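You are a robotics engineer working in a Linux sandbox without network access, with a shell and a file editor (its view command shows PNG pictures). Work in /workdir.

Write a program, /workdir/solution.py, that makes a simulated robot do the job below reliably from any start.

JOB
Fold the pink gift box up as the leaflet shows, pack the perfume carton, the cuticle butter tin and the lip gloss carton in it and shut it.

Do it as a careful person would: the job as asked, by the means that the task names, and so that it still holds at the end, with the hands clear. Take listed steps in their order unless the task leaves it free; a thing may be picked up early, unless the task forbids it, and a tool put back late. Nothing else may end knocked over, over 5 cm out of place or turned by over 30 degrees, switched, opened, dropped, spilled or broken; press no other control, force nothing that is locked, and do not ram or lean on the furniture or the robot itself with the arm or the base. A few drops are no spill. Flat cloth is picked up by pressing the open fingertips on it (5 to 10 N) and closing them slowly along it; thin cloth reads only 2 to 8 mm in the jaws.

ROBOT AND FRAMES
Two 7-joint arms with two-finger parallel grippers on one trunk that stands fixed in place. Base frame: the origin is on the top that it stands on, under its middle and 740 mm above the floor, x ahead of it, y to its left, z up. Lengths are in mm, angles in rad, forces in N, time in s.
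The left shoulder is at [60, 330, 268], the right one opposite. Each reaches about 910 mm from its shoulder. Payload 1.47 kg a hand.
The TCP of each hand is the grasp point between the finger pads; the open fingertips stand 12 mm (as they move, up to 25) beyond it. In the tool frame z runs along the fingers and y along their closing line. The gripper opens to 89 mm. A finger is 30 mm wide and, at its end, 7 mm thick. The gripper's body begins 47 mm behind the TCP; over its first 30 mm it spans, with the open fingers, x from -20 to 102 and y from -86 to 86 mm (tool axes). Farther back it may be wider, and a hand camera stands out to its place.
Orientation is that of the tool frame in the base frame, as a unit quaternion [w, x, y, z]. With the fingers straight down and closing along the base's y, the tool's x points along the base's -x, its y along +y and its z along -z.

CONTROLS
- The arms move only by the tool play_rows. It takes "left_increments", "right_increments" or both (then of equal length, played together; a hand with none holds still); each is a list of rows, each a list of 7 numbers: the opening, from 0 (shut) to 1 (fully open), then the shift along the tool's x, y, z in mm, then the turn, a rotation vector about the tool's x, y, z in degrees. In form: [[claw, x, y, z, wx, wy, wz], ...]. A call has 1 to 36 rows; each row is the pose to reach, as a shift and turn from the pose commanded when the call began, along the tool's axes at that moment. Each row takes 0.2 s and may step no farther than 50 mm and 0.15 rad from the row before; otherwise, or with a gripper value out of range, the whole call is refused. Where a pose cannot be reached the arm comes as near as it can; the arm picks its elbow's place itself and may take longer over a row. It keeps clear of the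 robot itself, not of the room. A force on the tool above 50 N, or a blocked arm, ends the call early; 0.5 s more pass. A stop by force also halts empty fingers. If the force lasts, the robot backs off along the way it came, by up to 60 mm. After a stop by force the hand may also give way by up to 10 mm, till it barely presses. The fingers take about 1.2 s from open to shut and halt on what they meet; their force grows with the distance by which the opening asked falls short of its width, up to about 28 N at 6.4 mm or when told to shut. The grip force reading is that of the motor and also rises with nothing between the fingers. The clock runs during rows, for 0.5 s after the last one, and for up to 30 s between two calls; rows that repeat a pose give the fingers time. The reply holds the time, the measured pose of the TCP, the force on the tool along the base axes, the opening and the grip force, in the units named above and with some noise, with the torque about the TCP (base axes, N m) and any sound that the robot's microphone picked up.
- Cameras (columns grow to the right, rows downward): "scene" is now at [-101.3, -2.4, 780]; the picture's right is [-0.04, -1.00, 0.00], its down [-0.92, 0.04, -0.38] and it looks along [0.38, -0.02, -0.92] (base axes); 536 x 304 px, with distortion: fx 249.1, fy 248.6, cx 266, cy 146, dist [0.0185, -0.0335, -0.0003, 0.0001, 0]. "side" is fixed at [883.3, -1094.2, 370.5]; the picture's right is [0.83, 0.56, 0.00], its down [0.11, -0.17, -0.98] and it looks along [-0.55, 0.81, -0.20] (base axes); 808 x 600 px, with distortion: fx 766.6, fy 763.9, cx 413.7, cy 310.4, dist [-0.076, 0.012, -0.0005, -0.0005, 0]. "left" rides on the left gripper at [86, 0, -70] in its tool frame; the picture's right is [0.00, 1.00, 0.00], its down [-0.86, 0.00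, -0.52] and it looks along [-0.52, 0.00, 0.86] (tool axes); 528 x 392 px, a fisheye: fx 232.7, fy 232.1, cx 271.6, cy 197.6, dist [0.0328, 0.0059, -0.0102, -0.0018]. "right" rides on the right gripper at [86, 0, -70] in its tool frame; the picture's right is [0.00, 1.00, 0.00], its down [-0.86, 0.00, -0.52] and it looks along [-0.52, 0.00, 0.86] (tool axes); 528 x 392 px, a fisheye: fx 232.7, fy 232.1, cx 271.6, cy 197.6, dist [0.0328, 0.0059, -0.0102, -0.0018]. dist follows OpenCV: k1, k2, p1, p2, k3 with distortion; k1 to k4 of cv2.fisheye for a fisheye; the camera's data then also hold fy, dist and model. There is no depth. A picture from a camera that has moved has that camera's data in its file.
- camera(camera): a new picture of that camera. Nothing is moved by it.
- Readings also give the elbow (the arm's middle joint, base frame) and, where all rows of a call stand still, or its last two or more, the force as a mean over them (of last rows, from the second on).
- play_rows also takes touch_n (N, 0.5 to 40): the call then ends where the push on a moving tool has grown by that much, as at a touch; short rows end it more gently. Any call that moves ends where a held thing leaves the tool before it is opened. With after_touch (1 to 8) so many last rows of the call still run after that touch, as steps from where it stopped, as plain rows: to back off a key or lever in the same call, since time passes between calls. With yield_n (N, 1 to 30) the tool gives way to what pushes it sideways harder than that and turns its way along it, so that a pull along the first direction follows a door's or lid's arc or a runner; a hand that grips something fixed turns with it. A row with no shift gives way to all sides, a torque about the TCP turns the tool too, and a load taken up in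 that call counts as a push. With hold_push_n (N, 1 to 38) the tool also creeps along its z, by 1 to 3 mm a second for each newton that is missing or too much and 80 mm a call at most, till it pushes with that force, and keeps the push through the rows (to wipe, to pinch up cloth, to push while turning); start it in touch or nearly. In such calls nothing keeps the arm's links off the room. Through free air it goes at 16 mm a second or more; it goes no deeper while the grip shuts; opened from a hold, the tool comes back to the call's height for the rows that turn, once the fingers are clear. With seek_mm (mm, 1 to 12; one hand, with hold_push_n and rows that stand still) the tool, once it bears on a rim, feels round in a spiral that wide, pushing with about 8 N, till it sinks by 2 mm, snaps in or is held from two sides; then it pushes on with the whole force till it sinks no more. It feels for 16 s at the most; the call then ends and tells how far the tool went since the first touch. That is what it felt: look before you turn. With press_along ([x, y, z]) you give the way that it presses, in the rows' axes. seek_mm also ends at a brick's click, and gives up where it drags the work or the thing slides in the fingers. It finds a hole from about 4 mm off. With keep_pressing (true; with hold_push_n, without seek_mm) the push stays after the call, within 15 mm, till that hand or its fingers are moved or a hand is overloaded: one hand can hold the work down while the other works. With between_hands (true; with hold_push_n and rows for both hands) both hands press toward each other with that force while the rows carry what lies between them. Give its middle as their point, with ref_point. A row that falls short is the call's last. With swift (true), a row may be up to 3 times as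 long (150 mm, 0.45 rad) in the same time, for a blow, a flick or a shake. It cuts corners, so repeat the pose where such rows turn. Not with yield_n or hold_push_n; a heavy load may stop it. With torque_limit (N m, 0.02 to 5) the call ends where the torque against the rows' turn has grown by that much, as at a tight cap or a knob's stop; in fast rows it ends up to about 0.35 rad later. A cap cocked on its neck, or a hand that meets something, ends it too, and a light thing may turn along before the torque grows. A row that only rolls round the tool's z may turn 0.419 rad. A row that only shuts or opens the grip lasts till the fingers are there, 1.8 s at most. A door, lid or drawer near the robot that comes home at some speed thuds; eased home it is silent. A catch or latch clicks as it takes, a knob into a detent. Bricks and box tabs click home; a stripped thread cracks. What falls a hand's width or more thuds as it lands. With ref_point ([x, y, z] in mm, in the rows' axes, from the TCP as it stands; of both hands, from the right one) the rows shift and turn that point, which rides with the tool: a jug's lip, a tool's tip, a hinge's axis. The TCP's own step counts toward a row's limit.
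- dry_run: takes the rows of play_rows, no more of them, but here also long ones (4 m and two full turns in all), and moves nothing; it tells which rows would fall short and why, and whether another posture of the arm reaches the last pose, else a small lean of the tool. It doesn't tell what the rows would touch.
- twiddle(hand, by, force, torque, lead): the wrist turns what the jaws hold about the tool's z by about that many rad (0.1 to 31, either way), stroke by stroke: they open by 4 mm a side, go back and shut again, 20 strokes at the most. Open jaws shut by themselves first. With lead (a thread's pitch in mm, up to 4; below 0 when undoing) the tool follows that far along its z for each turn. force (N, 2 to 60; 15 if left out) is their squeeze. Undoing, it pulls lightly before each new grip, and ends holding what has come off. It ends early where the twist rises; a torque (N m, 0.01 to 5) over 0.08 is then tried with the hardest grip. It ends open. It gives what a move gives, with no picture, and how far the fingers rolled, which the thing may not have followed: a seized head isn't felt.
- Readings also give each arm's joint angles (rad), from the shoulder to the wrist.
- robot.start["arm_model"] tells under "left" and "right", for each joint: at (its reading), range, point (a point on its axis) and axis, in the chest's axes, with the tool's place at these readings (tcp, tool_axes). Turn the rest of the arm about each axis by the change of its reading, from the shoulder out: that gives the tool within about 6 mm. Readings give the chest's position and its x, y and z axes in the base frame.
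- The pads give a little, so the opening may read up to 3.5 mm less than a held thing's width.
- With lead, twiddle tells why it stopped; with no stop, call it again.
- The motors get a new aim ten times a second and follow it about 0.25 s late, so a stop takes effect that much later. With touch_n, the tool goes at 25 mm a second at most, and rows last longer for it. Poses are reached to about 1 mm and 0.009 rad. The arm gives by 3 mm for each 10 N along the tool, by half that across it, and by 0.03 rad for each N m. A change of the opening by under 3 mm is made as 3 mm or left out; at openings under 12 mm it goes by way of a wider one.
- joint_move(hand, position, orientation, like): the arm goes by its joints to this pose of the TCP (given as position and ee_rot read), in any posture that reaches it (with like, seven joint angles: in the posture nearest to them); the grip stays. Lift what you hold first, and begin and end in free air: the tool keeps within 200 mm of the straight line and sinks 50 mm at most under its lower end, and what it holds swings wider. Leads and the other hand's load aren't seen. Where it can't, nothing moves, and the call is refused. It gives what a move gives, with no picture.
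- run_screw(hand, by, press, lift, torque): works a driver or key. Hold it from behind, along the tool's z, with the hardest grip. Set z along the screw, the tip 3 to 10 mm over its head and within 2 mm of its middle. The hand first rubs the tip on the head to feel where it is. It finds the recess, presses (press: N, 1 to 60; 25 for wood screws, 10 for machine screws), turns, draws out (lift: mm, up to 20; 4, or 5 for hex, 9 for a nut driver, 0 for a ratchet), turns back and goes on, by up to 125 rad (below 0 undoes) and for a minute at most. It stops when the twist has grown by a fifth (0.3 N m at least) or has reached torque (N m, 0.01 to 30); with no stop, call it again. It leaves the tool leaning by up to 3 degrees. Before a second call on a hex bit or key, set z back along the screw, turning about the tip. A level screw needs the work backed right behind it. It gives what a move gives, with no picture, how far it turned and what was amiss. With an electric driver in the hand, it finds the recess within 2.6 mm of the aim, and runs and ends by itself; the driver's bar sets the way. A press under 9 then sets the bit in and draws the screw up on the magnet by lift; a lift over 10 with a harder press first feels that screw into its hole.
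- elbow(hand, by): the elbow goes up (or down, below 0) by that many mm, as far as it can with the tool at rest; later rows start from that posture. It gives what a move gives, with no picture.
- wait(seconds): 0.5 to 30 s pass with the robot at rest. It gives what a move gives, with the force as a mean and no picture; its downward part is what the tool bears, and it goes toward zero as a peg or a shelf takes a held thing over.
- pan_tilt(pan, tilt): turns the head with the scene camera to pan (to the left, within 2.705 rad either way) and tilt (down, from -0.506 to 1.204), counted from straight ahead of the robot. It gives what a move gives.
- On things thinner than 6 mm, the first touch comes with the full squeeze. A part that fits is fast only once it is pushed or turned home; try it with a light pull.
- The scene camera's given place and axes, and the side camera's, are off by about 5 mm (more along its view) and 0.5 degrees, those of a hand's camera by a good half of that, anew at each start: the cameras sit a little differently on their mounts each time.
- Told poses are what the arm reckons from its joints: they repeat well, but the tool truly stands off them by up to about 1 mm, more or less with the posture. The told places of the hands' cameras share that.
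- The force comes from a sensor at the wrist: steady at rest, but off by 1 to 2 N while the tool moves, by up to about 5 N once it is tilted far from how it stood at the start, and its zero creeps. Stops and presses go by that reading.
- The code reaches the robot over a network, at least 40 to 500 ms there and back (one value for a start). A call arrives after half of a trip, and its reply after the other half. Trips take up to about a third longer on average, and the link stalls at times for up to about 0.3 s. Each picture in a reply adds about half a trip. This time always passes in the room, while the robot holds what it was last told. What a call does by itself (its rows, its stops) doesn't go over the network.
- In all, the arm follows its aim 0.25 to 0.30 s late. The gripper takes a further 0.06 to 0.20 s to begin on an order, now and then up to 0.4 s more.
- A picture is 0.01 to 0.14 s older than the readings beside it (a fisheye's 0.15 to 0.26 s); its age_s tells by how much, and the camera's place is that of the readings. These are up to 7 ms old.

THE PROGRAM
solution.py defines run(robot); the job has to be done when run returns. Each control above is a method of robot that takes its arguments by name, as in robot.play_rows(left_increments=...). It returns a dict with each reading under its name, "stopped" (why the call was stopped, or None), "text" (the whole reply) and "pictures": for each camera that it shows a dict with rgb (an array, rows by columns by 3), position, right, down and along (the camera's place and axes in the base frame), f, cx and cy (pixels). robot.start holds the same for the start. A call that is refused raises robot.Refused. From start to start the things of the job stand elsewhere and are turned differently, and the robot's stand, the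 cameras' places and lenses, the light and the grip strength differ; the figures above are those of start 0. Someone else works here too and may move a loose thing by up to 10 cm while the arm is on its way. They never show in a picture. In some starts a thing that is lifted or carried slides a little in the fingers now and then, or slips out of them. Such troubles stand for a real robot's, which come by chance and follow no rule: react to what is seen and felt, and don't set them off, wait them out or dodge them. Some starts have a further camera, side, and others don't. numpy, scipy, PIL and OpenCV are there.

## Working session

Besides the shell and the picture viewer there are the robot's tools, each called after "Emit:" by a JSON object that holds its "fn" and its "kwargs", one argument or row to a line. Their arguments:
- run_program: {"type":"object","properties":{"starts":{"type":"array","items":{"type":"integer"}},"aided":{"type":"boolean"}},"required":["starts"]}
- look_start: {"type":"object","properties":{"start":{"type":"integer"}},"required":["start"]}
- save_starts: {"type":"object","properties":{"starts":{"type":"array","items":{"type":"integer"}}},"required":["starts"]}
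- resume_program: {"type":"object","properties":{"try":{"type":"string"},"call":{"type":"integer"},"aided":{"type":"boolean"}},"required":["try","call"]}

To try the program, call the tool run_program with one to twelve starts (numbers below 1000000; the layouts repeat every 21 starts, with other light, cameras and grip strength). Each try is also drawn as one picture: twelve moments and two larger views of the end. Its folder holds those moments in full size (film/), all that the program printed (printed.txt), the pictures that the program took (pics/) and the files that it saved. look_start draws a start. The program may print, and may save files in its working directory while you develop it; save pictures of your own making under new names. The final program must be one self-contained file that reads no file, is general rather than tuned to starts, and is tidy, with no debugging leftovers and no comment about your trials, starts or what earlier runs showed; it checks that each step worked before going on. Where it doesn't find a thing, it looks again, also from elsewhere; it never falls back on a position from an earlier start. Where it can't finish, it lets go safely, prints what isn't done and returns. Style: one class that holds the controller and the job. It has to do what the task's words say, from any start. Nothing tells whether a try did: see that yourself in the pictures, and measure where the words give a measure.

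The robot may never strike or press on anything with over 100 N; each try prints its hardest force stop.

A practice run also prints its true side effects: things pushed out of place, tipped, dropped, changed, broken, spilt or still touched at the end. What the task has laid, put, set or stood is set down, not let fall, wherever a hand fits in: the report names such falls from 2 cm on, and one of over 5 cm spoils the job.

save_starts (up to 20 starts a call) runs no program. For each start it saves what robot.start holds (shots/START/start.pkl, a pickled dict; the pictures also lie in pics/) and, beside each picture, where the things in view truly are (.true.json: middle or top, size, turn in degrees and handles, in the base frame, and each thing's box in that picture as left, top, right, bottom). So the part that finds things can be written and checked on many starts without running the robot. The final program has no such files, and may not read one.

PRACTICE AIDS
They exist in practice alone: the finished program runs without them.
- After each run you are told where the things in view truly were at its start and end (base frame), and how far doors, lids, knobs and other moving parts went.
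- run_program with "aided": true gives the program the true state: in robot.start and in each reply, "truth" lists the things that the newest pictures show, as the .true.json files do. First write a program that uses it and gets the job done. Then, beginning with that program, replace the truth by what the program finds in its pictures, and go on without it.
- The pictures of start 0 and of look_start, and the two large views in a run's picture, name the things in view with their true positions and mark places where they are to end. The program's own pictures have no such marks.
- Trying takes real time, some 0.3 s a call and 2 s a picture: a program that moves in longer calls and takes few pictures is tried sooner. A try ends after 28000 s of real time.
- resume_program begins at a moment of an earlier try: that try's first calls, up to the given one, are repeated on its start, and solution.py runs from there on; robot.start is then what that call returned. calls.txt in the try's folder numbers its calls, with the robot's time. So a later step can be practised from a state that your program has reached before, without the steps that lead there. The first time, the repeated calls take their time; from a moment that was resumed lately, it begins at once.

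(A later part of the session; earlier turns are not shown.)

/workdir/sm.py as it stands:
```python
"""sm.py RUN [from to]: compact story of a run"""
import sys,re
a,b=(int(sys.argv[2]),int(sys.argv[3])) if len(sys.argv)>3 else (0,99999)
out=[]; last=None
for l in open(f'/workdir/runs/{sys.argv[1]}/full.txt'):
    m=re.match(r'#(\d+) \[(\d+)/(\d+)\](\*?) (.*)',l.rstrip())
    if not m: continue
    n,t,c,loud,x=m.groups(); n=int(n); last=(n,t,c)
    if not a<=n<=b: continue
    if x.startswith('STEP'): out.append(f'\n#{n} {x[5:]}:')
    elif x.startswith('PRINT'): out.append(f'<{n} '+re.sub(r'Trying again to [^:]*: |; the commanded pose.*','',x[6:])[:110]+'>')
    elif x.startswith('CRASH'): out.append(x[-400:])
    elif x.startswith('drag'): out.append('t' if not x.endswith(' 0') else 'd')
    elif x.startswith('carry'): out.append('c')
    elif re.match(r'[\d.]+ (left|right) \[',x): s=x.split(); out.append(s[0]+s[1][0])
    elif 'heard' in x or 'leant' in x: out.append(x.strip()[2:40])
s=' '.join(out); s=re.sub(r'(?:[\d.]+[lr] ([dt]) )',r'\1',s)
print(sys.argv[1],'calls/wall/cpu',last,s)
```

```bash
cd /workdir && cat src/c_plan.py
```

```text
    # ---- Planning

    @staticmethod
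    def posture(hand, pose):
        """Balls (x, y, z, radius) round an arm with its elbow up, the wrist's roll, and how strained it is."""
        p, R, shoulder = pose.p, pose.R, SHOULDER[hand]
        along = R[..., 2]
        hub = p - along * WRIST_BACK
        level = unit(cross(along, cross(Z, hub - shoulder)))
        aside = level
        for _ in range(8):
            wrist = hub - aside * WRIST_ASIDE
            distance = np.linalg.norm(wrist - shoulder, axis=-1, keepdims=True)
            line = (wrist - shoulder) / distance
            left = unit(cross(Z, line))
            ahead = np.clip((distance ** 2 + UPPER_ARM ** 2 - FOREARM ** 2) / (2 * distance), -UPPER_ARM, UPPER_ARM)
            elbow = shoulder + line * ahead + cross(line, left) * np.sqrt(UPPER_ARM ** 2 - ahead ** 2)
            fore = unit(wrist - elbow)
            bend = fore - along * dot(fore, along)[..., None]
            aside = unit(aside + unit(bend + .12 * level) * np.sign(dot(bend, level) + .12)[..., None])
        pivot, upper = cross(aside, along), unit(elbow - shoulder)
        roll = np.degrees(np.arctan2(dot(cross(aside, R[..., 0]), -along), dot(aside, R[..., 0])))
        distance = distance[..., 0]
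        strain = (shortfall(-distance, -600, 25) + shortfall(distance, 190, 20) + shortfall(-abs(roll), -140, 12)
                  + shortfall(dot(pivot, left), .6, .25) + shortfall(dot(bend, level), .3, .25)
                  + shortfall(np.linalg.norm((wrist - shoulder)[..., :2], axis=-1), 150, 25)
                  + shortfall(-abs(heading(line)), -135, 15) + shortfall(p[..., 0], 120, 110))
        half = pose.o / 2
        tool = [(0, s * y, z, r) for s in (1, -1) for y, z, r in
                ((half + 4, 10, 16), (half + 6, -16, 19), (28 + .7 * half, -52, 25), (17, -82, 38), (17, -125, 40))]
        tool = np.array(tool + [(-42, 0, -101, 26), (92, 0, -82, 26), (55, 0, -125, 18),
                                (0, 0, -170, 44), (0, 0, -212, 45), (0, 0, -250, 45)], float)
        outside, inside = np.sign(shoulder[1]) * left, -np.sign(shoulder[1]) * pivot
        forward = dot(elbow - shoulder, cross(left, Z))[..., None] - 52
        sway = np.maximum(.15 * forward, -.35 * forward)  # The elbow may be off its plane by so much.
        links = [(wrist, 46), ((wrist + hub) / 2, 44), (wrist + 60 * inside, 42), (wrist - 70 * fore + 55 * inside, 40)]
        links += [(elbow + fore * d, 48) for d in (80, 145, 210, 280)]
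        links += [(elbow, 65), (elbow + (80 + sway) * outside, 45), (elbow + (65 + sway) * outside + 70 * fore, 45)]
        links += [(shoulder + upper * d, 55) for d in (110, 175, 240)]
        links += [(shoulder - 80 * outside, 50), (shoulder - 65 * outside + 80 * upper, 46)]
        links += [(0 * p + shoulder - Z * d, 58) for d in (0, 70, 140, 210)]
        centres = np.concatenate([p[..., None, :] + tool[:, :3] @ np.swapaxes(R, -1, -2),
                                  np.stack([centre for centre, _ in links], -2)], -2)
        radii = np.r_[tool[:, 3], [radius for _, radius in links]]
        return np.concatenate([centres, np.broadcast_to(radii[:, None], centres.shape[:-1] + (1,))], -1), roll, strain

    def arm(self, hand):
        return self.posture(hand, self.measured(hand))[0]

    @staticmethod
    def gap(a, b):
        """Least distance between two sets of balls."""
        a, b = np.float32(a), np.float32(b)
        apart = -2 * b[..., :3] @ np.swapaxes(a[..., :3], -1, -2)
        apart += dot(a[..., :3], a[..., :3])[..., None, :] + 1
        apart += dot(b[..., :3], b[..., :3])[..., None]
        np.sqrt(apart, out=apart)
        apart -= b[..., 3:]
        return (apart.min(-2) - a[..., 3]).min(-1).astype(float)

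    def arm_gap(self, a, b):
        """Least distance between two arms, but for that between the two grippers."""
        return np.minimum(self.gap(a[..., 13:, :], b), self.gap(a, b[..., 13:, :]))

    @staticmethod
    def local(points, place):
        """Points of the base frame in the frame of a thing at (x, y, yaw)."""
        return (points - [place[0], place[1], 0]) @ turn(Z, place[2])

    def off_edges(self, points):
        return (np.array(TABLE) / 2 - abs(self.local(points, self.table)[..., :2])).min(-1)

    def off_walls(self, points):
        """How far points are from the table's back and ends, where walls stand."""
        q, (length, depth) = self.local(points, self.table), TABLE
        return np.minimum(length / 2 - abs(q[..., 0]), depth / 2 - q[..., 1])

    def off_leaflet(self, points):
        width, depth, height = LEAFLET
        q = self.local(points, self.leaflet)
        slope = unit([0, depth, height])
        up = np.clip(q @ slope, 0, np.hypot(depth, height))
        nearest = np.clip(q[..., :1], -width / 2, width / 2) * X + up[..., None] * slope
        under = (q @ cross(X, slope) < 0) & (q[..., 1] < depth + 60)
        return np.where(under, abs(q[..., 0]) - width / 2, np.linalg.norm(q - nearest, axis=-1))

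    def off_tray(self, points):
        beyond = abs(self.local(points, self.tray)) - [TRAY[0] / 2, TRAY[1] / 2, 24]
        return np.linalg.norm(np.maximum(beyond, 0), axis=-1) + np.minimum(beyond[..., :2].max(-1), 0) * (
            beyond[..., 2] < 0)

    def clearances(self, hand, balls):
        """Room round an arm: to the walls, the leaflet, the post, its own foot, the other arm's foot and the tray."""
        centres, radii = balls[..., :-4, :3], balls[..., :-4, 3]
        return np.stack([(self.off_walls(centres) - radii).min(-1) - self.caution,
                         (self.off_leaflet(centres) - radii)[..., :-3].min(-1) - self.caution,
                         self.gap(balls[..., :-4, :], POST), self.gap(balls[..., :16, :], balls[..., -7:, :]),
                         self.gap(balls[..., :20, :], COLUMN[OTHER[hand]]),
                         (self.off_tray(centres[..., :16, :]) - radii[..., :16]).min(-1)], -1)

    def arm_cost(self, hand, pose, tray=True):
        """Cost of the strain on an arm and of its nearness to the room, and the balls round it."""
        balls, _, strain = self.posture(hand, pose)
        return strain + crowding(self.clearances(hand, balls)[..., :5 + tray]), balls

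    def box_cost(self, points, places):
        """Cost of having the box, with these points, at these places."""
        world, feet = spread(points, places), np.vstack([grid((-75, 75), (-40, 40)), points.mean(0) + Y * 20])
        standing = world[..., points[:, 2] > 8, :]
        cost = (shortfall(self.off_edges(spread(feet, places)).min(-1), 22, 8)
                + shortfall(self.off_walls(world).min(-1), 15, 10)
                + shortfall(self.off_leaflet(world).min(-1), 25, 12) + shortfall(self.off_tray(world).min(-1), 22, 10))
        if standing.size:
            balls = np.concatenate([standing, 0 * standing[..., :1]], -1)
            room = self.gap(balls, np.vstack([POST[:8], COLUMN['left'][:3], COLUMN['right'][:3]]))
            cost = cost + shortfall(room, 15, 15) + shortfall(room, 3, 4)
        return cost

    def card(self, radius, places=None):
        """Balls along all edges and creases of the box, where it is or at some other places."""
        if places is None:
            points = rim(BLANK, box_frames(self.box_state()))[::2]
        else:
            points = spread(box_points(self.folds), places).reshape(-1, 3)
        return np.c_[points, np.full(len(points), radius)]

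    @staticmethod
    def stack(poses):
        return Pose(np.array([pose.p for pose in poses]), np.array([pose.R for pose in poses]),
                    max(pose.o for pose in poses))

    def route(self, hand, target, other=None, rounds=7):
        """The safest way found that rises, swings round the arm's own axis and comes down, and its cost.

        A way has six stations, each a radius, bearing, height, roll and tilt. The best of some plain ways are varied
        at random for a number of rounds. `other` is the pose of the other hand, if that counts as being in the way.
        """
        start, axis, ends = self.goal[hand], SHOULDER[hand] * [1, 1, 0], []
        joint = np.degrees(self.reading[hand + '_joint angles'][6]) * (1 if hand == 'left' else -1)
        for pose, wound in ((start, joint), (target, self.posture(hand, target)[1])):
            tilt = unit(cross(-Z, pose.R[:, 2])) * np.degrees(np.arccos(np.clip(-pose.R[2, 2], -1, 1)))
            bearing = heading(pose.p - axis)
            roll = heading(Rotation.from_rotvec(-np.radians(tilt)).apply(pose.R[:, 0])) - bearing
            ends.append([np.linalg.norm((pose.p - axis)[:2]), bearing, pose.p[2], wound + wrap(roll - wound), *tilt[:2]])
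        blend = np.array([np.interp(range(25), (0, 4, 8, 16, 20, 24), station) for station in np.eye(6)]).T
        card = self.card(30 if self.picked else 5)
        other = other and self.posture(OTHER[hand], other)[0]

        def poses_along(ways):
            out, bearing, z, roll, *tilt = np.moveaxis(blend @ ways, -1, 0)
            lean = Rotation.from_rotvec(np.radians(np.stack([*tilt, 0 * z], -1)).reshape(-1, 3)).as_matrix()
            return Pose(axis + np.stack([out * cos(bearing), out * sin(bearing), z], -1),
                        lean.reshape(*z.shape, 3, 3) @ turn(Z, bearing + roll) @ aim(X), max(start.o, target.o))

        def costs_of(ways):
            poses = poses_along(ways)
            balls, _, strain = self.posture(hand, poses)
            room = [self.clearances(hand, balls), (balls[..., :16, 2] - balls[..., :16, 3]).min(-1),
                    self.gap(balls[..., :24, :], card)]
            room += [] if other is None else [self.gap(balls[..., :13, :], other[:13]), self.arm_gap(balls, other)]
            room, steps = np.dstack(room), np.linalg.norm(np.diff(poses.p, axis=1), axis=-1)
            # Near the ends, no more room is asked for than there is.
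            enough = np.minimum(*(room[:, [k]] + .12 * np.linalg.norm(poses.p - poses.p[:, [k]], axis=-1)[..., None] for k in (0, -1)))
            strain -= np.maximum(*(strain[:, [k]] * np.linspace(1 + k, -k, len(blend)) for k in (0, -1)))
            cost = np.maximum(strain, 0) + crowding(room, enough) + (shortfall(self.off_edges(poses.p), 50, 40) if self.picked else 0)
            return cost.max(1) + cost.mean(1) + steps.sum(1) / 5000 + np.square(np.diff(ways[..., 3:], axis=1) / 300).sum((1, 2))
        ways = np.tile(ends[0] + np.outer((0, 0, .25, .75, 1, 1), np.subtract(ends[1], ends[0])), (28, 1, 1))
        for way, (height, radius) in zip(ways, itertools.product((0, 140, 220, 290, 360, -110, -190), (0, 220, 320, 440))):
            way[1:5, 2] = np.maximum(way[1:5, 2], height) if height >= 0 else -height
            way[2:4, 0] = radius or way[2:4, 0]
        costs, chance = costs_of(ways), np.random.default_rng(0)
        for size in np.geomspace(1, .3, rounds):
            if costs.min() < 1:
                break
            best = np.argsort(costs)[:4]
            trials = np.repeat(ways[best], 10, 0)
            trials[:, 1:5] += size * chance.normal(0, (90, 18, 90, 35, 14, 14), (40, 4, 6)) * (chance.random((40, 4, 6)) < .3)
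            ways, costs = np.vstack([ways[best], trials]), np.r_[costs[best], costs_of(trials)]
        way = poses_along(ways[costs.argmin()])
        return [Pose(way.p[k], way.R[k], target.o if k > 4 or hand in self.busy else start.o) for k in range(2, 25, 2)], costs.min()

    def stand_aside(self, hand, needed, wanted, shun=None):
        """Park a hand clear of the room, of the box and of the balls `needed`, if it can also of those `wanted`, and off a spot."""
        spots = [Pose(SHOULDER[hand] * [1, 1, 0] + [out * cos(bearing), out * sin(bearing), z],
                      aim((cos(bearing), sin(bearing))), self.goal[hand].o)
                 for bearing in range(-105, 106, 15) for out in (280, 350, 420, 490, 560) for z in (220, 290, 360, 430)]
        spots.append(self.goal[hand])
        cost, balls = self.arm_cost(hand, self.stack(spots))
        cost[-1] = 0
        gaps = np.array([[self.gap(arm, thing) for thing in things] for things in [(needed, wanted, self.card(0))] for arm in balls])
        cost = (2 * cost + shortfall(gaps, (90, 90, 110), (28, 55, 60)).sum(1)
                + np.linalg.norm(self.stack(spots).p - self.goal[hand].p, axis=-1) / 2000)
        if shun is not None:
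            cost = cost + shortfall(np.linalg.norm(self.stack(spots).p - shun, axis=-1), 250, 100)
        best, bar = None, cost[-1] - .3
        for k in sorted(np.argsort(cost[:-1])[:14:2], key=lambda k: cost[k] + self.route(hand, spots[k], None, 0)[1] / 2)[:4]:
            if cost[k] + .7 < bar:
                route, danger = self.route(hand, spots[k], self.measured(OTHER[hand]), 5)
                if danger < 6 and danger + cost[k] < bar:
                    best, bar = (route, danger), danger + cost[k]
        if best:
            self.fly(hand, *best)

    def rate(self, ways, shapes, places, limit=np.inf):
        """Cost of a step with the box at each of these places, up to a limit, and the way and hand that work best.

        A way has the poses of the hand that works and of the one that holds (or None), in the box frame. `shapes`
        are crease angles that the box goes through.
        """
        if len(places) > 4000:
            parts = [self.rate(ways, shapes, part, limit) for part in np.array_split(places, 2)]
            return np.r_[parts[0][0], parts[1][0]], parts[0][1] + parts[1][1]
        base = self.box_cost(np.vstack([box_points({**self.folds, **shape}) for shape in ({}, *shapes)]), places)
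        base += 3 * nearness(places, self.shunned, 45, 20)
        options = list(itertools.product(ways, HANDS))
        costs, choices = np.full(len(places), float(limit)), np.zeros(len(places), int)
        for number, (way, hand) in enumerate(options):
            cost, work = base + way.get('extra', {}).get(hand, 0), way['work']
            jobs = [(OTHER[hand], pose) for pose in (backed(way['hold'], 75), way['hold'])] if way.get('hold') else []
            jobs += [(hand, work[k]) for k in sorted(set(np.linspace(0, len(work) - 1, 6).round().astype(int)))]
            jobs += [(hand, backed(work[0], 30)), (hand, backed(work[-1], 60))]
            low = [tip for _, pose in jobs for tip in [pose.p + pose.R[:, 2] * reach(pose.o)] if tip[2] < 7]
            if low:
                cost += shortfall(self.off_edges(spread(np.array(low), places)).min(-1), 15, 8)
            alive, worst, holder = np.arange(len(places)), np.zeros(len(places)), None
            for mover, pose in jobs:
                live = (cost + worst)[alive] < costs[alive]
                alive, holder = alive[live], None if holder is None else holder[live]
                extra, balls = self.arm_cost(mover, placed(pose, places[alive]))
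                if mover != hand:
                    holder = balls
                    cost[alive] += .6 * extra
                    continue
                if holder is not None:
                    extra += risk(self.arm_gap(balls, holder) - 22, 20)
                worst[alive] = np.maximum(worst[alive], extra)
            alive = alive[(cost + worst)[alive] < costs[alive]]
            costs[alive], choices[alive] = (cost + worst)[alive], number
        return costs, [options[number] for number in choices]

    def stroke_cost(self, hand, poses):
        wound = abs(np.diff(self.posture(hand, poses)[1])).max() > 150
        return self.arm_cost(hand, poses)[0].max() + 50 * wound

    def dangers(self):
        """Cost of having the box, as it is now, at each of the planner's places."""
        points = box_points(self.folds)
        return np.minimum(np.hstack([self.box_cost(points, part) for part in np.array_split(PLACES, 12)]), CEILING)

    def wall_grips(self):
        """The grips on the front wall, each with its hand, and what they cost with the box at each of the planner's places."""
        grips = [(hand, tip_at((u, -54, 34), aim(camera), 34.)) for hand in HANDS for u in (-45, 45) for camera in (X, -X)]
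        costs = np.full((len(grips), len(PLACES)), 4 * CEILING, np.float32)
        for part in np.array_split(np.flatnonzero(self.off_edges(PLACES * [1, 1, 0]) > 45), 12):
            for cost, (hand, grip) in zip(costs, grips):
                cost[part] = np.maximum(*(self.arm_cost(hand, placed(pose, PLACES[part]))[0] for pose in (grip, backed(grip, 50))))
        return grips, costs

    def carry_plan(self, ways, shapes):
        """Work out what a step costs from anywhere if the box is first slid along by its front wall, in one grip or several.

        Returns a function that gives the next slide, if the cost from there on is under a limit.
        """
        (grips, strains), dangers = self.wall_grips, self.dangers()
        arrived, free = np.full(len(PLACES), 2 * CEILING), (dangers < CEILING) & (strains.min(0) < CEILING)
        arrived[free] = self.rate(ways, shapes, PLACES[free], 2 * CEILING)[0]
        toll = np.pad(((strains + dangers) / 6 + 50 * ~free).reshape(-1, *LATTICE, 24), [(0, 0), (1, 1), (1, 1), (0, 0)], constant_values=50)
        arrived = np.pad(arrived.reshape(*LATTICE, 24), [(1, 1), (1, 1), (0, 0)], constant_values=50)
        steps = np.indices((3, 3, 3)).reshape(3, -1).T - 1
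        lengths = np.linalg.norm(steps * [.03, .03, .06], axis=1) + ~steps.any(1)
        ahead = arrived + 3 * toll
        for _ in range(70):
            stay = np.minimum(arrived, .8 + (ahead + 3 * toll).min(0)) + 3 * toll
            ahead = np.minimum(stay, toll + grey_erosion(ahead, structure=-lengths.reshape(1, 3, 3, 3), mode='wrap'))

        def next_slide(limit):
            cell = np.round((self.place - PLACES[0]) / STEPS).astype(int) + [1, 1, 0]
            cells = [cell + step for step in steps]
            options = [(ahead[(k, *cell % arrived.shape)] + self.stroke_cost(hand, placed(grip, np.array([self.place, near]))) / 2
                        + self.tried[hand] + 2 * self.tried[k], k, n)
                       for k, (hand, grip) in enumerate(grips) for n, cell in enumerate(cells)
                       for near in [(cell - [1, 1, 0]) * STEPS + PLACES[0]]]
            cost, k, n = min(options)
            path = [cells[n]]
            while ahead[(k, *path[-1] % arrived.shape)] < stay[(k, *path[-1] % arrived.shape)] - 1e-4 and len(path) < 70:
                path.append(path[-1] + steps[np.argmin(ahead[(k, *((path[-1] + steps) % arrived.shape).T)] + lengths)])
            path = np.vstack([self.place, (np.array(path) - [1, 1, 0]) * STEPS + PLACES[0]])
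            path[1:-1] = (path[:-2] + path[1:-1] + path[2:]) / 3
            self.note('plan', 'carry', float(cost), path[-1])
            return functools.partial(self.carry, k, path) if cost < limit else None
        return next_slide

    def slide_plan(self, ways, shapes):
        """Work out what a step costs from anywhere if the flat blank is first dragged and twisted stroke by stroke.

        Returns a function that gives the next stroke, if the cost from there on is under a limit.
        """
        def read(table, places):
            table = table.reshape(*LATTICE, -1)
            at = (places - PLACES[0]) / STEPS
            return map_coordinates(np.dstack([table, table[..., :1]]), [at[..., 0], at[..., 1], at[..., 2] % table.shape[2]],
                                   order=1, cval=CEILING)

        def efforts(places, spots, shift, twist, danger):
            stops = np.array([slid(places, spots[0], shift * part, twist * part) for part in (0, 1 / 3, 2 / 3, 1)])
            hold = [read(table, spread(spots, stops[[0, -1]])).max(0).min(-1) for table in holds]
            return stops[-1], .15 + danger(stops[1:]).max(0) * .6 + np.minimum(*hold) / 2
        points, floor, holds, visited = box_points(self.folds), PLACES[PLACES[:, 2] == 0], [], []
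        for hand in HANDS:
            outward = turn(Z, heading(floor - SHOULDER[hand]) + np.array([[-50], [0], [50]])) @ aim(X)
            cost = self.arm_cost(hand, Pose(floor + 0 * outward[..., 0] + Z * 15, outward, OPEN))[0].mean(0)
            holds.append(np.minimum(cost + shortfall(self.off_edges(floor), 65, 15), CEILING))
        dangers = self.dangers()
        ahead, free = self.rate(ways, shapes, PLACES, 5)[0], dangers < CEILING
        ahead[ahead == 5] = CEILING
        strokes = [(DRAG_SPOTS, size * np.array([cos(a), sin(a), 0]), 0)
                   for size in (20, 55, 100) for a in np.arange(0, 360, 45 if size < 30 else 22.5)]
        strokes += [(spot[None], np.zeros(3), twist) for spot in TWIST_SPOTS for twist in (-45, -30, -15, 15, 30, 45)]
        links = [efforts(PLACES[free], *stroke, functools.partial(read, dangers)) for stroke in strokes]
        for ends, cost in links * 7:
            ahead[free] = np.minimum(ahead[free], cost + read(ahead, ends))
        strokes += [(DRAG_SPOTS, shift, 0) for shift in grid(*[np.arange(-35, 36, 10)] * 2)]
        strokes += [(spot[None], np.zeros(3), twist) for spot in TWIST_SPOTS for twist in (-37, -22, -8, 8, 22, 37)]

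        def next_stroke(limit):
            visited.append(self.place)
            ends, costs = map(np.array, zip(*(efforts(self.place, *stroke, functools.partial(self.box_cost, points))
                                              for stroke in strokes)))
            costs += np.minimum(read(ahead, ends), self.rate(ways, shapes, ends, CEILING)[0])
            costs += .4 * nearness(ends, visited, 22, 8)
            self.note('plan', 'slide', float(costs.min()), self.place)
            return functools.partial(self.drag, *strokes[costs.argmin()]) if costs.min() < limit else None
        return next_stroke
```

```bash
cd /workdir && for s in 67 74 66; do python sm.py 083_start$s; done; python sm.py 083_start69 700 800; python sm.py 083_start75; python sm.py 083_start82;  python sm.py 083_start77
```

```text
083_start67 calls/wall/cpu (375, '1646', '127') 
#34 fold the front wall up: tttttttddtt1.1l 
#172 bend the tuck flap: 54.7r c 0.2r 
#210 fold the back wall up: 99.2r c 3.4r c 
#263 fold the back wall up: 5.4r c 4.9r c 
#314 fold the back wall up: 5.3r c 4.5r c 
#365 fold the back wall up: 4.6r c the left forearm leant on something, u <368 stopped in row 13 (left hand): the arm was blocked (forearm on something outside)> the left forearm leant on something, u 
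#370 fold the back wall up: 18.3r c the left forearm leant on something, u the left forearm leant on something, u the left forearm leant on something, u <373 stopped in row 3 (left hand): the arm was blocked (forearm on something outside)> the left forearm leant on something, u <375 Stopped: could not fold the back wall up. Not done: fold the box up, pack the presents, shut the box.>
083_start74 calls/wall/cpu (89, '329', '54') 
#34 fold the front wall up: ttttt<77 the left arm cannot make room> 
#80 fold the front wall up: t<80 the left arm cannot make room> 
#82 fold the front wall up: t<82 the left arm cannot make room> 
#84 fold the front wall up: t<84 the left arm cannot make room> 
#86 fold the front wall up: t<86 the left arm cannot make room> <88 Stopped: could not fold the front wall up. Not done: fold the box up, pack the presents, shut the box.>
083_start66 calls/wall/cpu (456, '1905', '159') 
#42 fold the front wall up: tttttttdtddttt3.4l 
#210 bend the tuck flap: 46.8r c 0.2r 
#250 fold the back wall up: 98.5r c 3.3r c 
#302 fold the back wall up: 5.6r c 2.0r c 
#347 fold the back wall up: 3.6r c 2.2r c 
#390 fold the back wall up: 2.0r c 
#424 fold the back wall up: 2.1r c <456 Stopped: could not fold the back wall up. Not done: fold the box up, pack the presents, shut the box.>
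083_start69 calls/wall/cpu (771, '2741', '175') 0.3r 
#739 fold a wing of the lid: 107.4r c <742 the box is not where it was> 
#745 fold a wing of the lid: 109.8r c <747 the box is not where it was> 
#750 fold a wing of the lid: 110.3r c <752 the box is not where it was> 
#759 fold a wing of the lid: 113.0r c <762 the box is not where it was> 
#765 fold a wing of the lid: 125.1r c <768 the box is not where it was> <771 Stopped: could not fold a wing of the lid. Not done: shut the box.>
083_start75 calls/wall/cpu (890, '3222', '214') 
#37 fold the front wall up: dddtdtt0.9r 
#134 bend the tuck flap: 211.3r c 0.1r 
#167 fold the back wall up: 18.1r c 1.3r c 
#209 turn a front ear in: 506.7r c 0.1r 
#248 turn a back ear in: 3.9r c 0.1r 
#290 turn a front ear in: 502.6l c <290 the left arm cannot make room> 
#292 turn a front ear in: 509.3l c 0.2l 
#330 turn a back ear in: 313.8l c 0.5l 
#369 bend a side flap: 0.1l 
#394 roll a side wall in: 280.4l c 0.9l heard: click, click 
#462 tip the lid back: 19.0r c 0.2r 
#494 bend a side flap: 5.8l c <496 the left arm cannot make room> 
#497 bend a side flap: 8.8l c 0.2r 
#533 roll a side wall in: 54.7l c 0.9l heard: click, click 
#589 pack the perfume carton: 0.5r 
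#615 pack the cuticle butter tin: 0.1r 
#638 pack the lip gloss carton: 1.2r c 
#672 fold the tuck flap: 29.7r c 0.2r <690 there is no free way for the left hand> 
#693 fold the tuck flap: 3.2r c 0.0r 
#733 fold a wing of the lid: 173.9r c 0.5l 
#772 fold a wing of the lid: 357.7r c 1.3r c 
#807 bring the lid down: 8.6l c 0.4l 
#860 press the lid home: 0.0r 
#872 press the lid home: 0.0r 
#881 press the lid home: 0.0r <890 The box is folded, packed and shut.>
083_start82 calls/wall/cpu (1007, '3219', '201') 
#32 fold the front wall up: tttttdddtttttddt1.6l 
#217 bend the tuck flap: 61.2r c 0.1r 
#252 fold the back wall up: 42.4r c 3.9r c 
#308 turn a front ear in: 1417.7l c 0.2l 
#352 turn a back ear in: 166.9r c 0.3l 
#391 turn a front ear in: 34.0r c 0.6r 
#429 turn a back ear in: 0.5r 
#457 bend a side flap: 0.5r 
#487 roll a side wall in: 69.2r c 0.6r heard: click, click 
#548 tip the lid back: 3.8l c 0.3r 
#584 bend a side flap: 118.9r c 0.5r 
#625 roll a side wall in: 28.7l c 5.1l c 5.1l c 5.1l c 5.1l c heard: click, click 
#718 pack the perfume carton: 0.8r the right upper arm leant on something <731 the box is not where it was> 
#745 pack the perfume carton: 3.7r c 0.2r 
#786 pack the cuticle butter tin: 0.5r 
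#804 pack the lip gloss carton: 0.3r 
#829 fold the tuck flap: 8.2r c 0.1r 
#862 fold a wing of the lid: 114.8r c 0.6l 
#898 fold a wing of the lid: 6.4r c 0.3r 
#933 bring the lid down: 29.6r c 0.3r 
#993 press the lid home: 0.0r <1007 The box is folded, packed and shut.>
083_start77 calls/wall/cpu (905, '3020', '194') 
#38 fold the front wall up: tdttttttddttdd1.9l 
#204 bend the tuck flap: 34.7r c 0.1r 
#237 fold the back wall up: 47.8r c 3.3r c 
#289 turn a front ear in: 1338.1l c 0.4l 
#339 turn a back ear in: 181.8r c 1.5l c 
#376 turn a front ear in: 35.4r c 1.0r 
#412 turn a back ear in: 11.4r c 0.8l 
#450 bend a side flap: 18.5r c 1.0r 
#489 roll a side wall in: 18.6r c 0.4r heard: click, click 
#546 tip the lid back: 1.3l c 0.3r 
#583 bend a side flap: 112.7r c 0.4l 
#619 roll a side wall in: 93.3l c 3.1l c heard: click, click 
#677 pack the perfume carton: 0.7r 
#699 pack the cuticle butter tin: 0.5r 
#717 pack the lip gloss carton: 0.8r c 
#737 fold the tuck flap: 29.3r c 0.0r 
#772 fold a wing of the lid: 135.9r c 1.1l 
#808 fold a wing of the lid: 41.5r c 0.3r 
#848 bring the lid down: 7.4r c 0.6r 
#894 press the lid home: 0.0l <905 The box is folded, packed and shut.>
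```

```bash
cd /workdir && cat src/b_move.py; cat src/a_base.py
```

```text
    # ---- Moving the hands

    def measured(self, hand):
        w, x, y, z = self.reading[hand + '_ee_rot']
        return Pose(np.array(self.reading[hand + '_position']), Rotation.from_quat([x, y, z, w]).as_matrix(),
                    min(self.reading[hand + '_opening'], OPEN))

    def force(self, hand):
        return np.array(self.reading[hand + '_wrist_force'])

    def call(self, control, **arguments):
        try:
            reply = getattr(self.robot, control)(**arguments)
        except self.robot.Refused as refusal:
            raise Blocked(str(refusal))
        if 'left_position' in reply:
            self.reading = reply
        self.clicks += str(reply.get('heard')).count('click')
        self.caution = min(self.caution + 5 * ('leant on' in reply['text']), 20)
        return reply

    def wait(self, seconds):
        self.call('wait', seconds=seconds)

    def move(self, hand, *poses, step=40., rest=0, **options):
        """Go through poses of the base frame. Returns why the move stopped early, or None."""
        rows, last = [], self.goal[hand]
        for pose in poses:
            swing = Rotation.from_matrix(last.R.T @ pose.R).as_rotvec()
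            count = int(np.ceil(max(np.linalg.norm(pose.p - last.p) / step, np.linalg.norm(swing) / .13, 1e-3)))
            rows += [Pose(last.p + (pose.p - last.p) * part, last.R @ Rotation.from_rotvec(swing * part).as_matrix(),
                          pose.o) for part in np.arange(1, count + 1) / count]
            last = pose
        rows += [last] * rest
        while rows:
            stopped, done = self.play(hand, rows[:36], options)
            if stopped and 'held thing' not in stopped:
                return stopped
            rows = rows[done:]
            if stopped and rows:
                return self.move(hand, *rows, step=step, **options)
        return None

    def play(self, hand, rows, options):
        """Play one call's rows and keep track of the pose that the arm is then commanded to."""
        start = self.goal[hand]
        increments = [[row.o / OPEN, *start.R.T @ (row.p - start.p),
                       *np.degrees(Rotation.from_matrix(start.R.T @ row.R).as_rotvec())] for row in rows]
        reply = self.call('play_rows', **{hand + '_increments': np.array(increments).tolist()}, **options)
        stopped, now = reply['stopped'], self.measured(hand)
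        short = 'out of reach' in reply['text']
        touched = bool(stopped) and 'as much as was asked' in stopped
        row = re.match(r'stopped in row (\d+)', stopped or '')
        if touched and row and 'hold_push_n' not in options:
            before, after = ([start] + rows)[int(row[1]) - 1:int(row[1]) + 1]
            way = unit(after.p - before.p)
            self.goal[hand] = after._replace(p=before.p + way * ((now.p - before.p) @ way))
        elif stopped or short:
            self.goal[hand] = now._replace(o=rows[int(row[1]) - 1].o if row else rows[-1].o)
        else:
            self.goal[hand] = rows[-1]._replace(p=now.p) if 'hold_push_n' in options else rows[-1]
        if short or stopped and not touched and 'held thing' not in stopped:
            raise Blocked(stopped or f'the {hand} hand fell short')
        return stopped, int(row[1]) if row else len(rows)

    def settle(self, hand):
        """In free air the commanded pose is taken to be the measured one, so that small errors do not add up."""
        self.goal[hand] = self.measured(hand)._replace(o=self.goal[hand].o)

    def grip(self, hand, opening):
        self.move(hand, self.goal[hand]._replace(o=opening), rest=1)

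    def follow(self, hand, poses, **options):
        """Go through poses of the box frame."""
        if self.anchor:
            self.place = self.anchor()
        return self.move(hand, *(placed(pose, self.place) for pose in poses), **options)

    def touch(self, hand, way, force=2.5):
        """Move slowly by `way` until the hand touches something."""
        if not self.move(hand, shifted(self.goal[hand], way), step=1.5, touch_n=force):
            raise Blocked(f'the {hand} hand found nothing to touch')

    def give(self, hand):
        """Matrix that turns a force on the tool into the distance by which the arm gives."""
        out = unit((self.goal[hand].p - SHOULDER[hand]) * [1, 1, 0])
        axes = np.column_stack([out, cross(Z, out), Z])
        return axes @ np.linalg.inv([[1.9, 0, -1], [0, 1.9, 0], [-1, 0, 2.8]]) @ axes.T

    def load(self, hand, wanted, zero):
        """Press on what the hand touches until the force on it is `wanted` more than `zero`."""
        for _ in range(3):
            missing = wanted + zero - self.force(hand)
            if np.linalg.norm(missing) < 2:
                break
            self.move(hand, shifted(self.goal[hand], -.85 * self.give(hand) @ missing), step=4, rest=1)

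    def press(self, hand, force):
        """Come down on what is under the fingertips and keep pressing on it."""
        self.touch(hand, -Z * 18)
        way = unit(-self.give(hand) @ Z)
        self.busy.add(hand)
        self.move(hand, self.goal[hand], rest=10, hold_push_n=float(force * -way[2]), keep_pressing=True,
                  press_along=(self.goal[hand].R.T @ way).tolist())

    def withdraw(self, hand, distance=75.):
        """Draw the hand back along its fingers."""
        self.move(hand, backed(self.goal[hand], distance), rest=1)
        self.settle(hand)
        self.busy.discard(hand)

    def travel(self, hand, pose, then=(), places=None):
        """Go through free air to a pose of the base frame.

        The other hand, if it is free, first makes room for that way, for the poses that follow and for the box at
        the places that they take it to.
        """
        other = OTHER[hand]
        if other not in self.busy:
            arms = self.posture(hand, self.stack([pose, *then, *self.route(hand, pose, None, 3)[0]]))[0]
            needed = np.vstack([*arms[:1 + len(then)], *([] if places is None else [self.card(0, places[::2])])])
            if min(self.gap(balls, self.arm(other)) for balls in (needed, *arms)) < 75:
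                self.stand_aside(other, needed, np.vstack(arms))
            if self.gap(arms[:1 + len(then)], self.arm(other)).min() < 25:
                raise Blocked(f'the {other} arm cannot make room')
        self.fly(hand, *self.route(hand, pose, self.measured(other)))

    def square_up(self, hand):
        """The upper arm's roll drifts from move to move. Bring it back to the posture that the planner reckons with."""
        joints = np.array(self.reading[hand + '_joint angles'])
        if abs(joints[2]) > .3 and self.arm_cost(hand, self.measured(hand))[0] < 3:
            joints[[0, 2]] += np.array([1, -1]) * joints[2]
            with contextlib.suppress(Blocked):
                self.call('joint_move', hand=hand, position=self.reading[hand + '_position'],
                          orientation=self.reading[hand + '_ee_rot'], like=joints.tolist())
            self.settle(hand)
            self.note('square', hand, joints, self.reading[hand + '_joint angles'])

    def fly(self, hand, route, cost):
        self.note('plan', 'route', hand, float(cost))
        if cost > 9:
            raise Blocked(f'there is no free way for the {hand} hand')
        self.move(hand, *route, step=25 if self.picked else 45, rest=1)
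        self.settle(hand)
        self.square_up(hand)
        if np.linalg.norm(self.goal[hand].p - route[-1].p) > .7:
            self.move(hand, route[-1], rest=1)
            self.settle(hand)

"""Folds the pink gift box, packs the three presents and shuts the lid.

Box frame: u runs along the floor's long side, v from the front wall to the lid, z up. Lengths are in mm and
angles in degrees. Every step is a set of hand poses in that frame; a planner picks the hands and the place on
the table where the step can be done, and the box is looked at before and after it.
"""
import contextlib
import functools
import itertools
import re
from collections import Counter, namedtuple

import cv2
import numpy as np
from scipy.linalg import block_diag
from scipy.ndimage import grey_erosion, map_coordinates
from scipy.spatial.transform import Rotation

Pose = namedtuple('Pose', 'p R o')  # TCP position, tool axes, opening
Solid = namedtuple('Solid', 'thickness points outs plates')
Fit = namedtuple('Fit', 'state mounts covariance share latest count')  # shares of the outline in sight that were found

X, Y, Z = np.eye(3)
HANDS = ('left', 'right')
CAMERAS = (*HANDS, 'scene')
OTHER = {'left': 'right', 'right': 'left'}
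SHOULDER = {'left': np.array([60., 330, 268]), 'right': np.array([60., -330, 268])}
UPPER_ARM, FOREARM, WRIST_BACK, WRIST_ASIDE = 297.7, 351.2, 247., 76.
OPEN = 88.7
CARD = 3.
INSIDE = np.array([86., 53, 63])  # half the length and width of the room in the box, and its height
LEAFLET = (420., 152., 265.)  # width, depth and height of the leaning board
TABLE, TRAY = (1220., 810.), (240., 130.)
EDGE_NOISE, MODEL_NOISE = 1.3, 1.2  # how far a seen edge may be off, in pixels, and a reckoned one, in mm

# The presents: their size and their way into the box. Each station of that way has the present's u and v, its height
# over the floor, its tilt toward the box's middle and its twist.
Present = namedtuple('Present', 'length width height way')
PRESENTS = {
    'perfume carton': Present(70, 36, 18, ((-24, 0, 80, 8, 0), (-26, 2, 14, 12, 0), (-30, 6, 4, 14, 0), (-52, 10, 3, 15, 0))),
    'cuticle butter tin': Present(47, 47, 17, ((17, 6, 80, 3, 0), (18, 14, 14, 3, 0), (18, 16, 4, 3, 0), (3, 22, 3, 0, 0))),
    'lip gloss carton': Present(95, 20, 17, ((14, -4, 80, 4, 45), (14, -4, 29, 4, 45), (36, 0, 29, 10, 0), (54, 0, 26, 14, 0),
                                             (54, 2, 4, 14, 0), (55, 9, 3, 14, 0))),
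}

# Spots where open fingertips press on the flat blank to drag it, and to twist it (on small panels, which turn
# easily), and the share of the fingertips' way and turn that the blank follows.
DRAG_SPOTS = np.array([(0, 0, 0), (0, 85, 0), (0, 160, 0)], float)
TWIST_SPOTS = np.array([(u, v, 0) for u in (114, -114) for v in (130, 42, -42)], float)
DRAG_SHARE, TWIST_SHARE = .65, .34

# Places (x, y, yaw) of the box that the planner tries, and the cost from which it takes them all to be equally bad.
STEPS, LATTICE, CEILING = np.array([20., 20, 15]), (36, 51), 12.
PLACES = np.indices((*LATTICE, 24)).reshape(3, -1).T * STEPS + [-60, -500, 0]

# Balls (x, y, z, radius) round the camera post, and round the room that an arm takes up over its own foot.
POST = np.array([(0, 0, 25, 52), (28, 0, 55, 48), (60, 0, 100, 32), (0, 0, 100, 40), (-85, 0, 100, 40)]
                + [(15 - .23 * z, 0, z, 30) for z in range(160, 800, 55)], float)
COLUMN = {hand: np.array([(*SHOULDER[hand][:2], z, 62 if z < 200 else 100) for z in range(30, 600, 70)])
          for hand in HANDS}

# The least and the ample clearance of an arm, each with the shortfall that costs 1: to the walls, the leaflet, the
# post, its own foot, the other arm's foot and the tray, and on its way also to the table, the box, the other hand and its arm.
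CLEARANCES = np.array([(14, 3, 55, 45), (30, 15, 90, 90), (25, 11, 75, 75), (45, 10, 75, 75), (30, 15, 90, 90), (15, 8, 0, 90),
                       (45, 10, 0, 90), (25, 10, 0, 90), (30, 10, 70, 75), (55, 10, 95, 75)], float)


def _panels():
    """Panels of the blank, parents first: name -> (parent, point on the crease, way out from it, outline)."""
    def span(u, v0, v1):
        return [(-u, v0), (u, v0), (u, v1), (-u, v1)]
    panels = {
        'floor': (None, (0, 0), (0, 0), span(93.3, -54, 54)),
        'front': ('floor', (0, -54), (0, -1), span(90, -117, -54)),
        'back': ('floor', (0, 54), (0, 1), span(90, 54, 117)),
        'lid': ('back', (0, 117), (0, 1), span(82, 117, 221.4)),
        'tuck': ('lid', (0, 221.4), (0, 1), span(82, 221.4, 278)),
    }
    ear = [(90, 57), (139, 57), (139, 98), (120, 113), (90, 113)]
    sides = {
        'front ear': ('front', 90, [(u, -v) for u, v in ear]),
        'back ear': ('back', 90, ear),
        'outer': ('floor', 93.3, [(93.3, -54), (156.3, -54), (156.3, 54), (93.3, 54)]),
        'top': ('outer', 156.3, [(156.3, -51), (163.3, -51), (163.3, 51), (156.3, 51)]),
        'inner': ('top', 163.3, [(163.3, -51), (225, -48), (225, 48), (163.3, 51)]),
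        'wing': ('lid', 82, [(82, 120), (103, 128), (124, 148), (139, 175), (139, 198), (82, 217)]),
    }
    for side in (1, -1):
        for name, (parent, crease, outline) in sides.items():
            parent = (parent, side) if parent in sides else parent
            panels[name, side] = (parent, (side * crease, 0), (side, 0), [(side * u, v) for u, v in outline])
    return panels


PANELS = _panels()
CREASES = list(PANELS)[1:]


class Failed(Exception):
    """The job cannot go on."""


class Blocked(Exception):
    """A move did not get where it was meant to."""


def dot(a, b):
    return np.einsum('...i,...i', a, b)


def cross(a, b):
    a, b = np.asarray(a), np.asarray(b)
    return a.take((1, 2, 0), -1) * b.take((2, 0, 1), -1) - a.take((2, 0, 1), -1) * b.take((1, 2, 0), -1)


def unit(v):
    v = np.asarray(v, float)
    return v / np.sqrt(dot(v, v) + 1e-18)[..., None]


def wrap(angle):
    return (angle + 180) % 360 - 180


def heading(v):
    return np.degrees(np.arctan2(v[..., 1], v[..., 0]))


def cos(angle):
    return np.cos(np.radians(angle))


def sin(angle):
    return np.sin(np.radians(angle))


def turn(axis, angle):
    """Matrix that turns about an axis, for one angle or for many."""
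    skew, angle = cross(np.eye(3), unit(axis)), np.asarray(angle)[..., None, None]
    return np.eye(3) + sin(angle) * skew + (1 - cos(angle)) * skew @ skew


def shortfall(value, wanted, scale):
    """Cost that grows as a clearance falls below what is wanted."""
    return (np.maximum(np.subtract(wanted, value), 0) / scale) ** 2


def risk(gap, wanted):
    """Cost of a gap: slight where it is ample, and steep below what is wanted."""
    return shortfall(gap, wanted, wanted / 2) + shortfall(gap, 3 * wanted, 3 * wanted)


def crowding(room, enough=np.inf):
    """Cost of the clearances in CLEARANCES' order. None needs to be more than `enough`."""
    least, steep, ample, gentle = CLEARANCES[:room.shape[-1]].T
    return (shortfall(room, np.minimum(least, enough), steep) + shortfall(room, np.minimum(ample, enough), gentle)).sum(-1)


def nearness(places, others, distance, angle):
    """For each place, about how many of the others lie within a distance and an angle of it."""
    apart = places[:, None] - np.reshape(others, (-1, 3))
    return np.exp(-np.sum((apart[..., :2] / distance) ** 2, -1) - (wrap(apart[..., 2]) / angle) ** 2).sum(1)


def aim(camera, lean=(0, 0)):
    """Axes of a tool that points down with its camera toward `camera`, its rear end leaning toward u and v."""
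    z = -unit([np.tan(np.radians(lean[0])), np.tan(np.radians(lean[1])), 1])
    x = np.array([camera[0], camera[1], 0.])
    x = unit(x - z * (x @ z))
    return np.column_stack([x, cross(z, x), z])


def reach(opening):
    """How far the fingertips stand beyond the TCP."""
    return np.sqrt(55 ** 2 - (opening / 2 - 8.9) ** 2) - 29.7


def tip_at(point, R, opening=0., x=0., y=0.):
    """Pose that brings the spot (x, y) of the fingertips' plane to `point`."""
    return Pose(np.asarray(point, float) - R @ [x, y, reach(opening)], R, opening)


def shifted(pose, by):
    return pose._replace(p=pose.p + by)


def backed(pose, distance):
    """A pose drawn back along its fingers."""
    return shifted(pose, -pose.R[..., 2] * distance)


def placed(pose, place):
    """A pose of the box frame in the base frame, for one place (x, y, yaw) of the box or for many."""
    place = np.asarray(place, float)
    B = turn(Z, place[..., 2])
    return Pose(B @ pose.p + place * [1, 1, 0], B @ pose.R, pose.o)


def spread(points, place):
    """Points of the box frame in the base frame, for one place of the box or for many."""
    place = np.asarray(place, float)
    return points @ np.swapaxes(turn(Z, place[..., 2]), -1, -2) + (place * [1, 1, 0])[..., None, :]


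def slid(places, spot, shift, twist):
    """Places of the box after it has been shifted, and twisted about one of its spots."""
    twisted = places + Z * twist
    return twisted + shift + (spread(spot[None], places) - spread(spot[None], twisted))[..., 0, :]


def panel_frames(folds):
    """Turn and shift that take each panel from the flat blank to its place at these crease angles."""
    frames = {None: (np.eye(3), np.zeros(3))}
    for name, (parent, crease, out, _) in PANELS.items():
        R, t = frames[parent]
        angle = folds.get(name, 0)
        if angle:
            hinge, fold = np.array([*crease, CARD / 2]), turn(cross([*out, 0], Z), angle)
            R, t = R @ fold, t + R @ (hinge - fold @ hinge)
        frames[name] = (R, t)
    return frames


def box_points(folds):
    """Corners, edge middles and middles of all panels."""
    points = []
    for name, (R, t) in panel_frames(folds).items():
        if name:
            corners = np.array([(u, v, CARD / 2) for u, v in PANELS[name][3]])
            points.append(np.vstack([corners, (corners + np.roll(corners, 1, 0)) / 2, corners.mean(0)]) @ R.T + t)
    points = np.vstack(points)
    return points[np.unique(np.round(points / 18), axis=0, return_index=True)[1]]
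```

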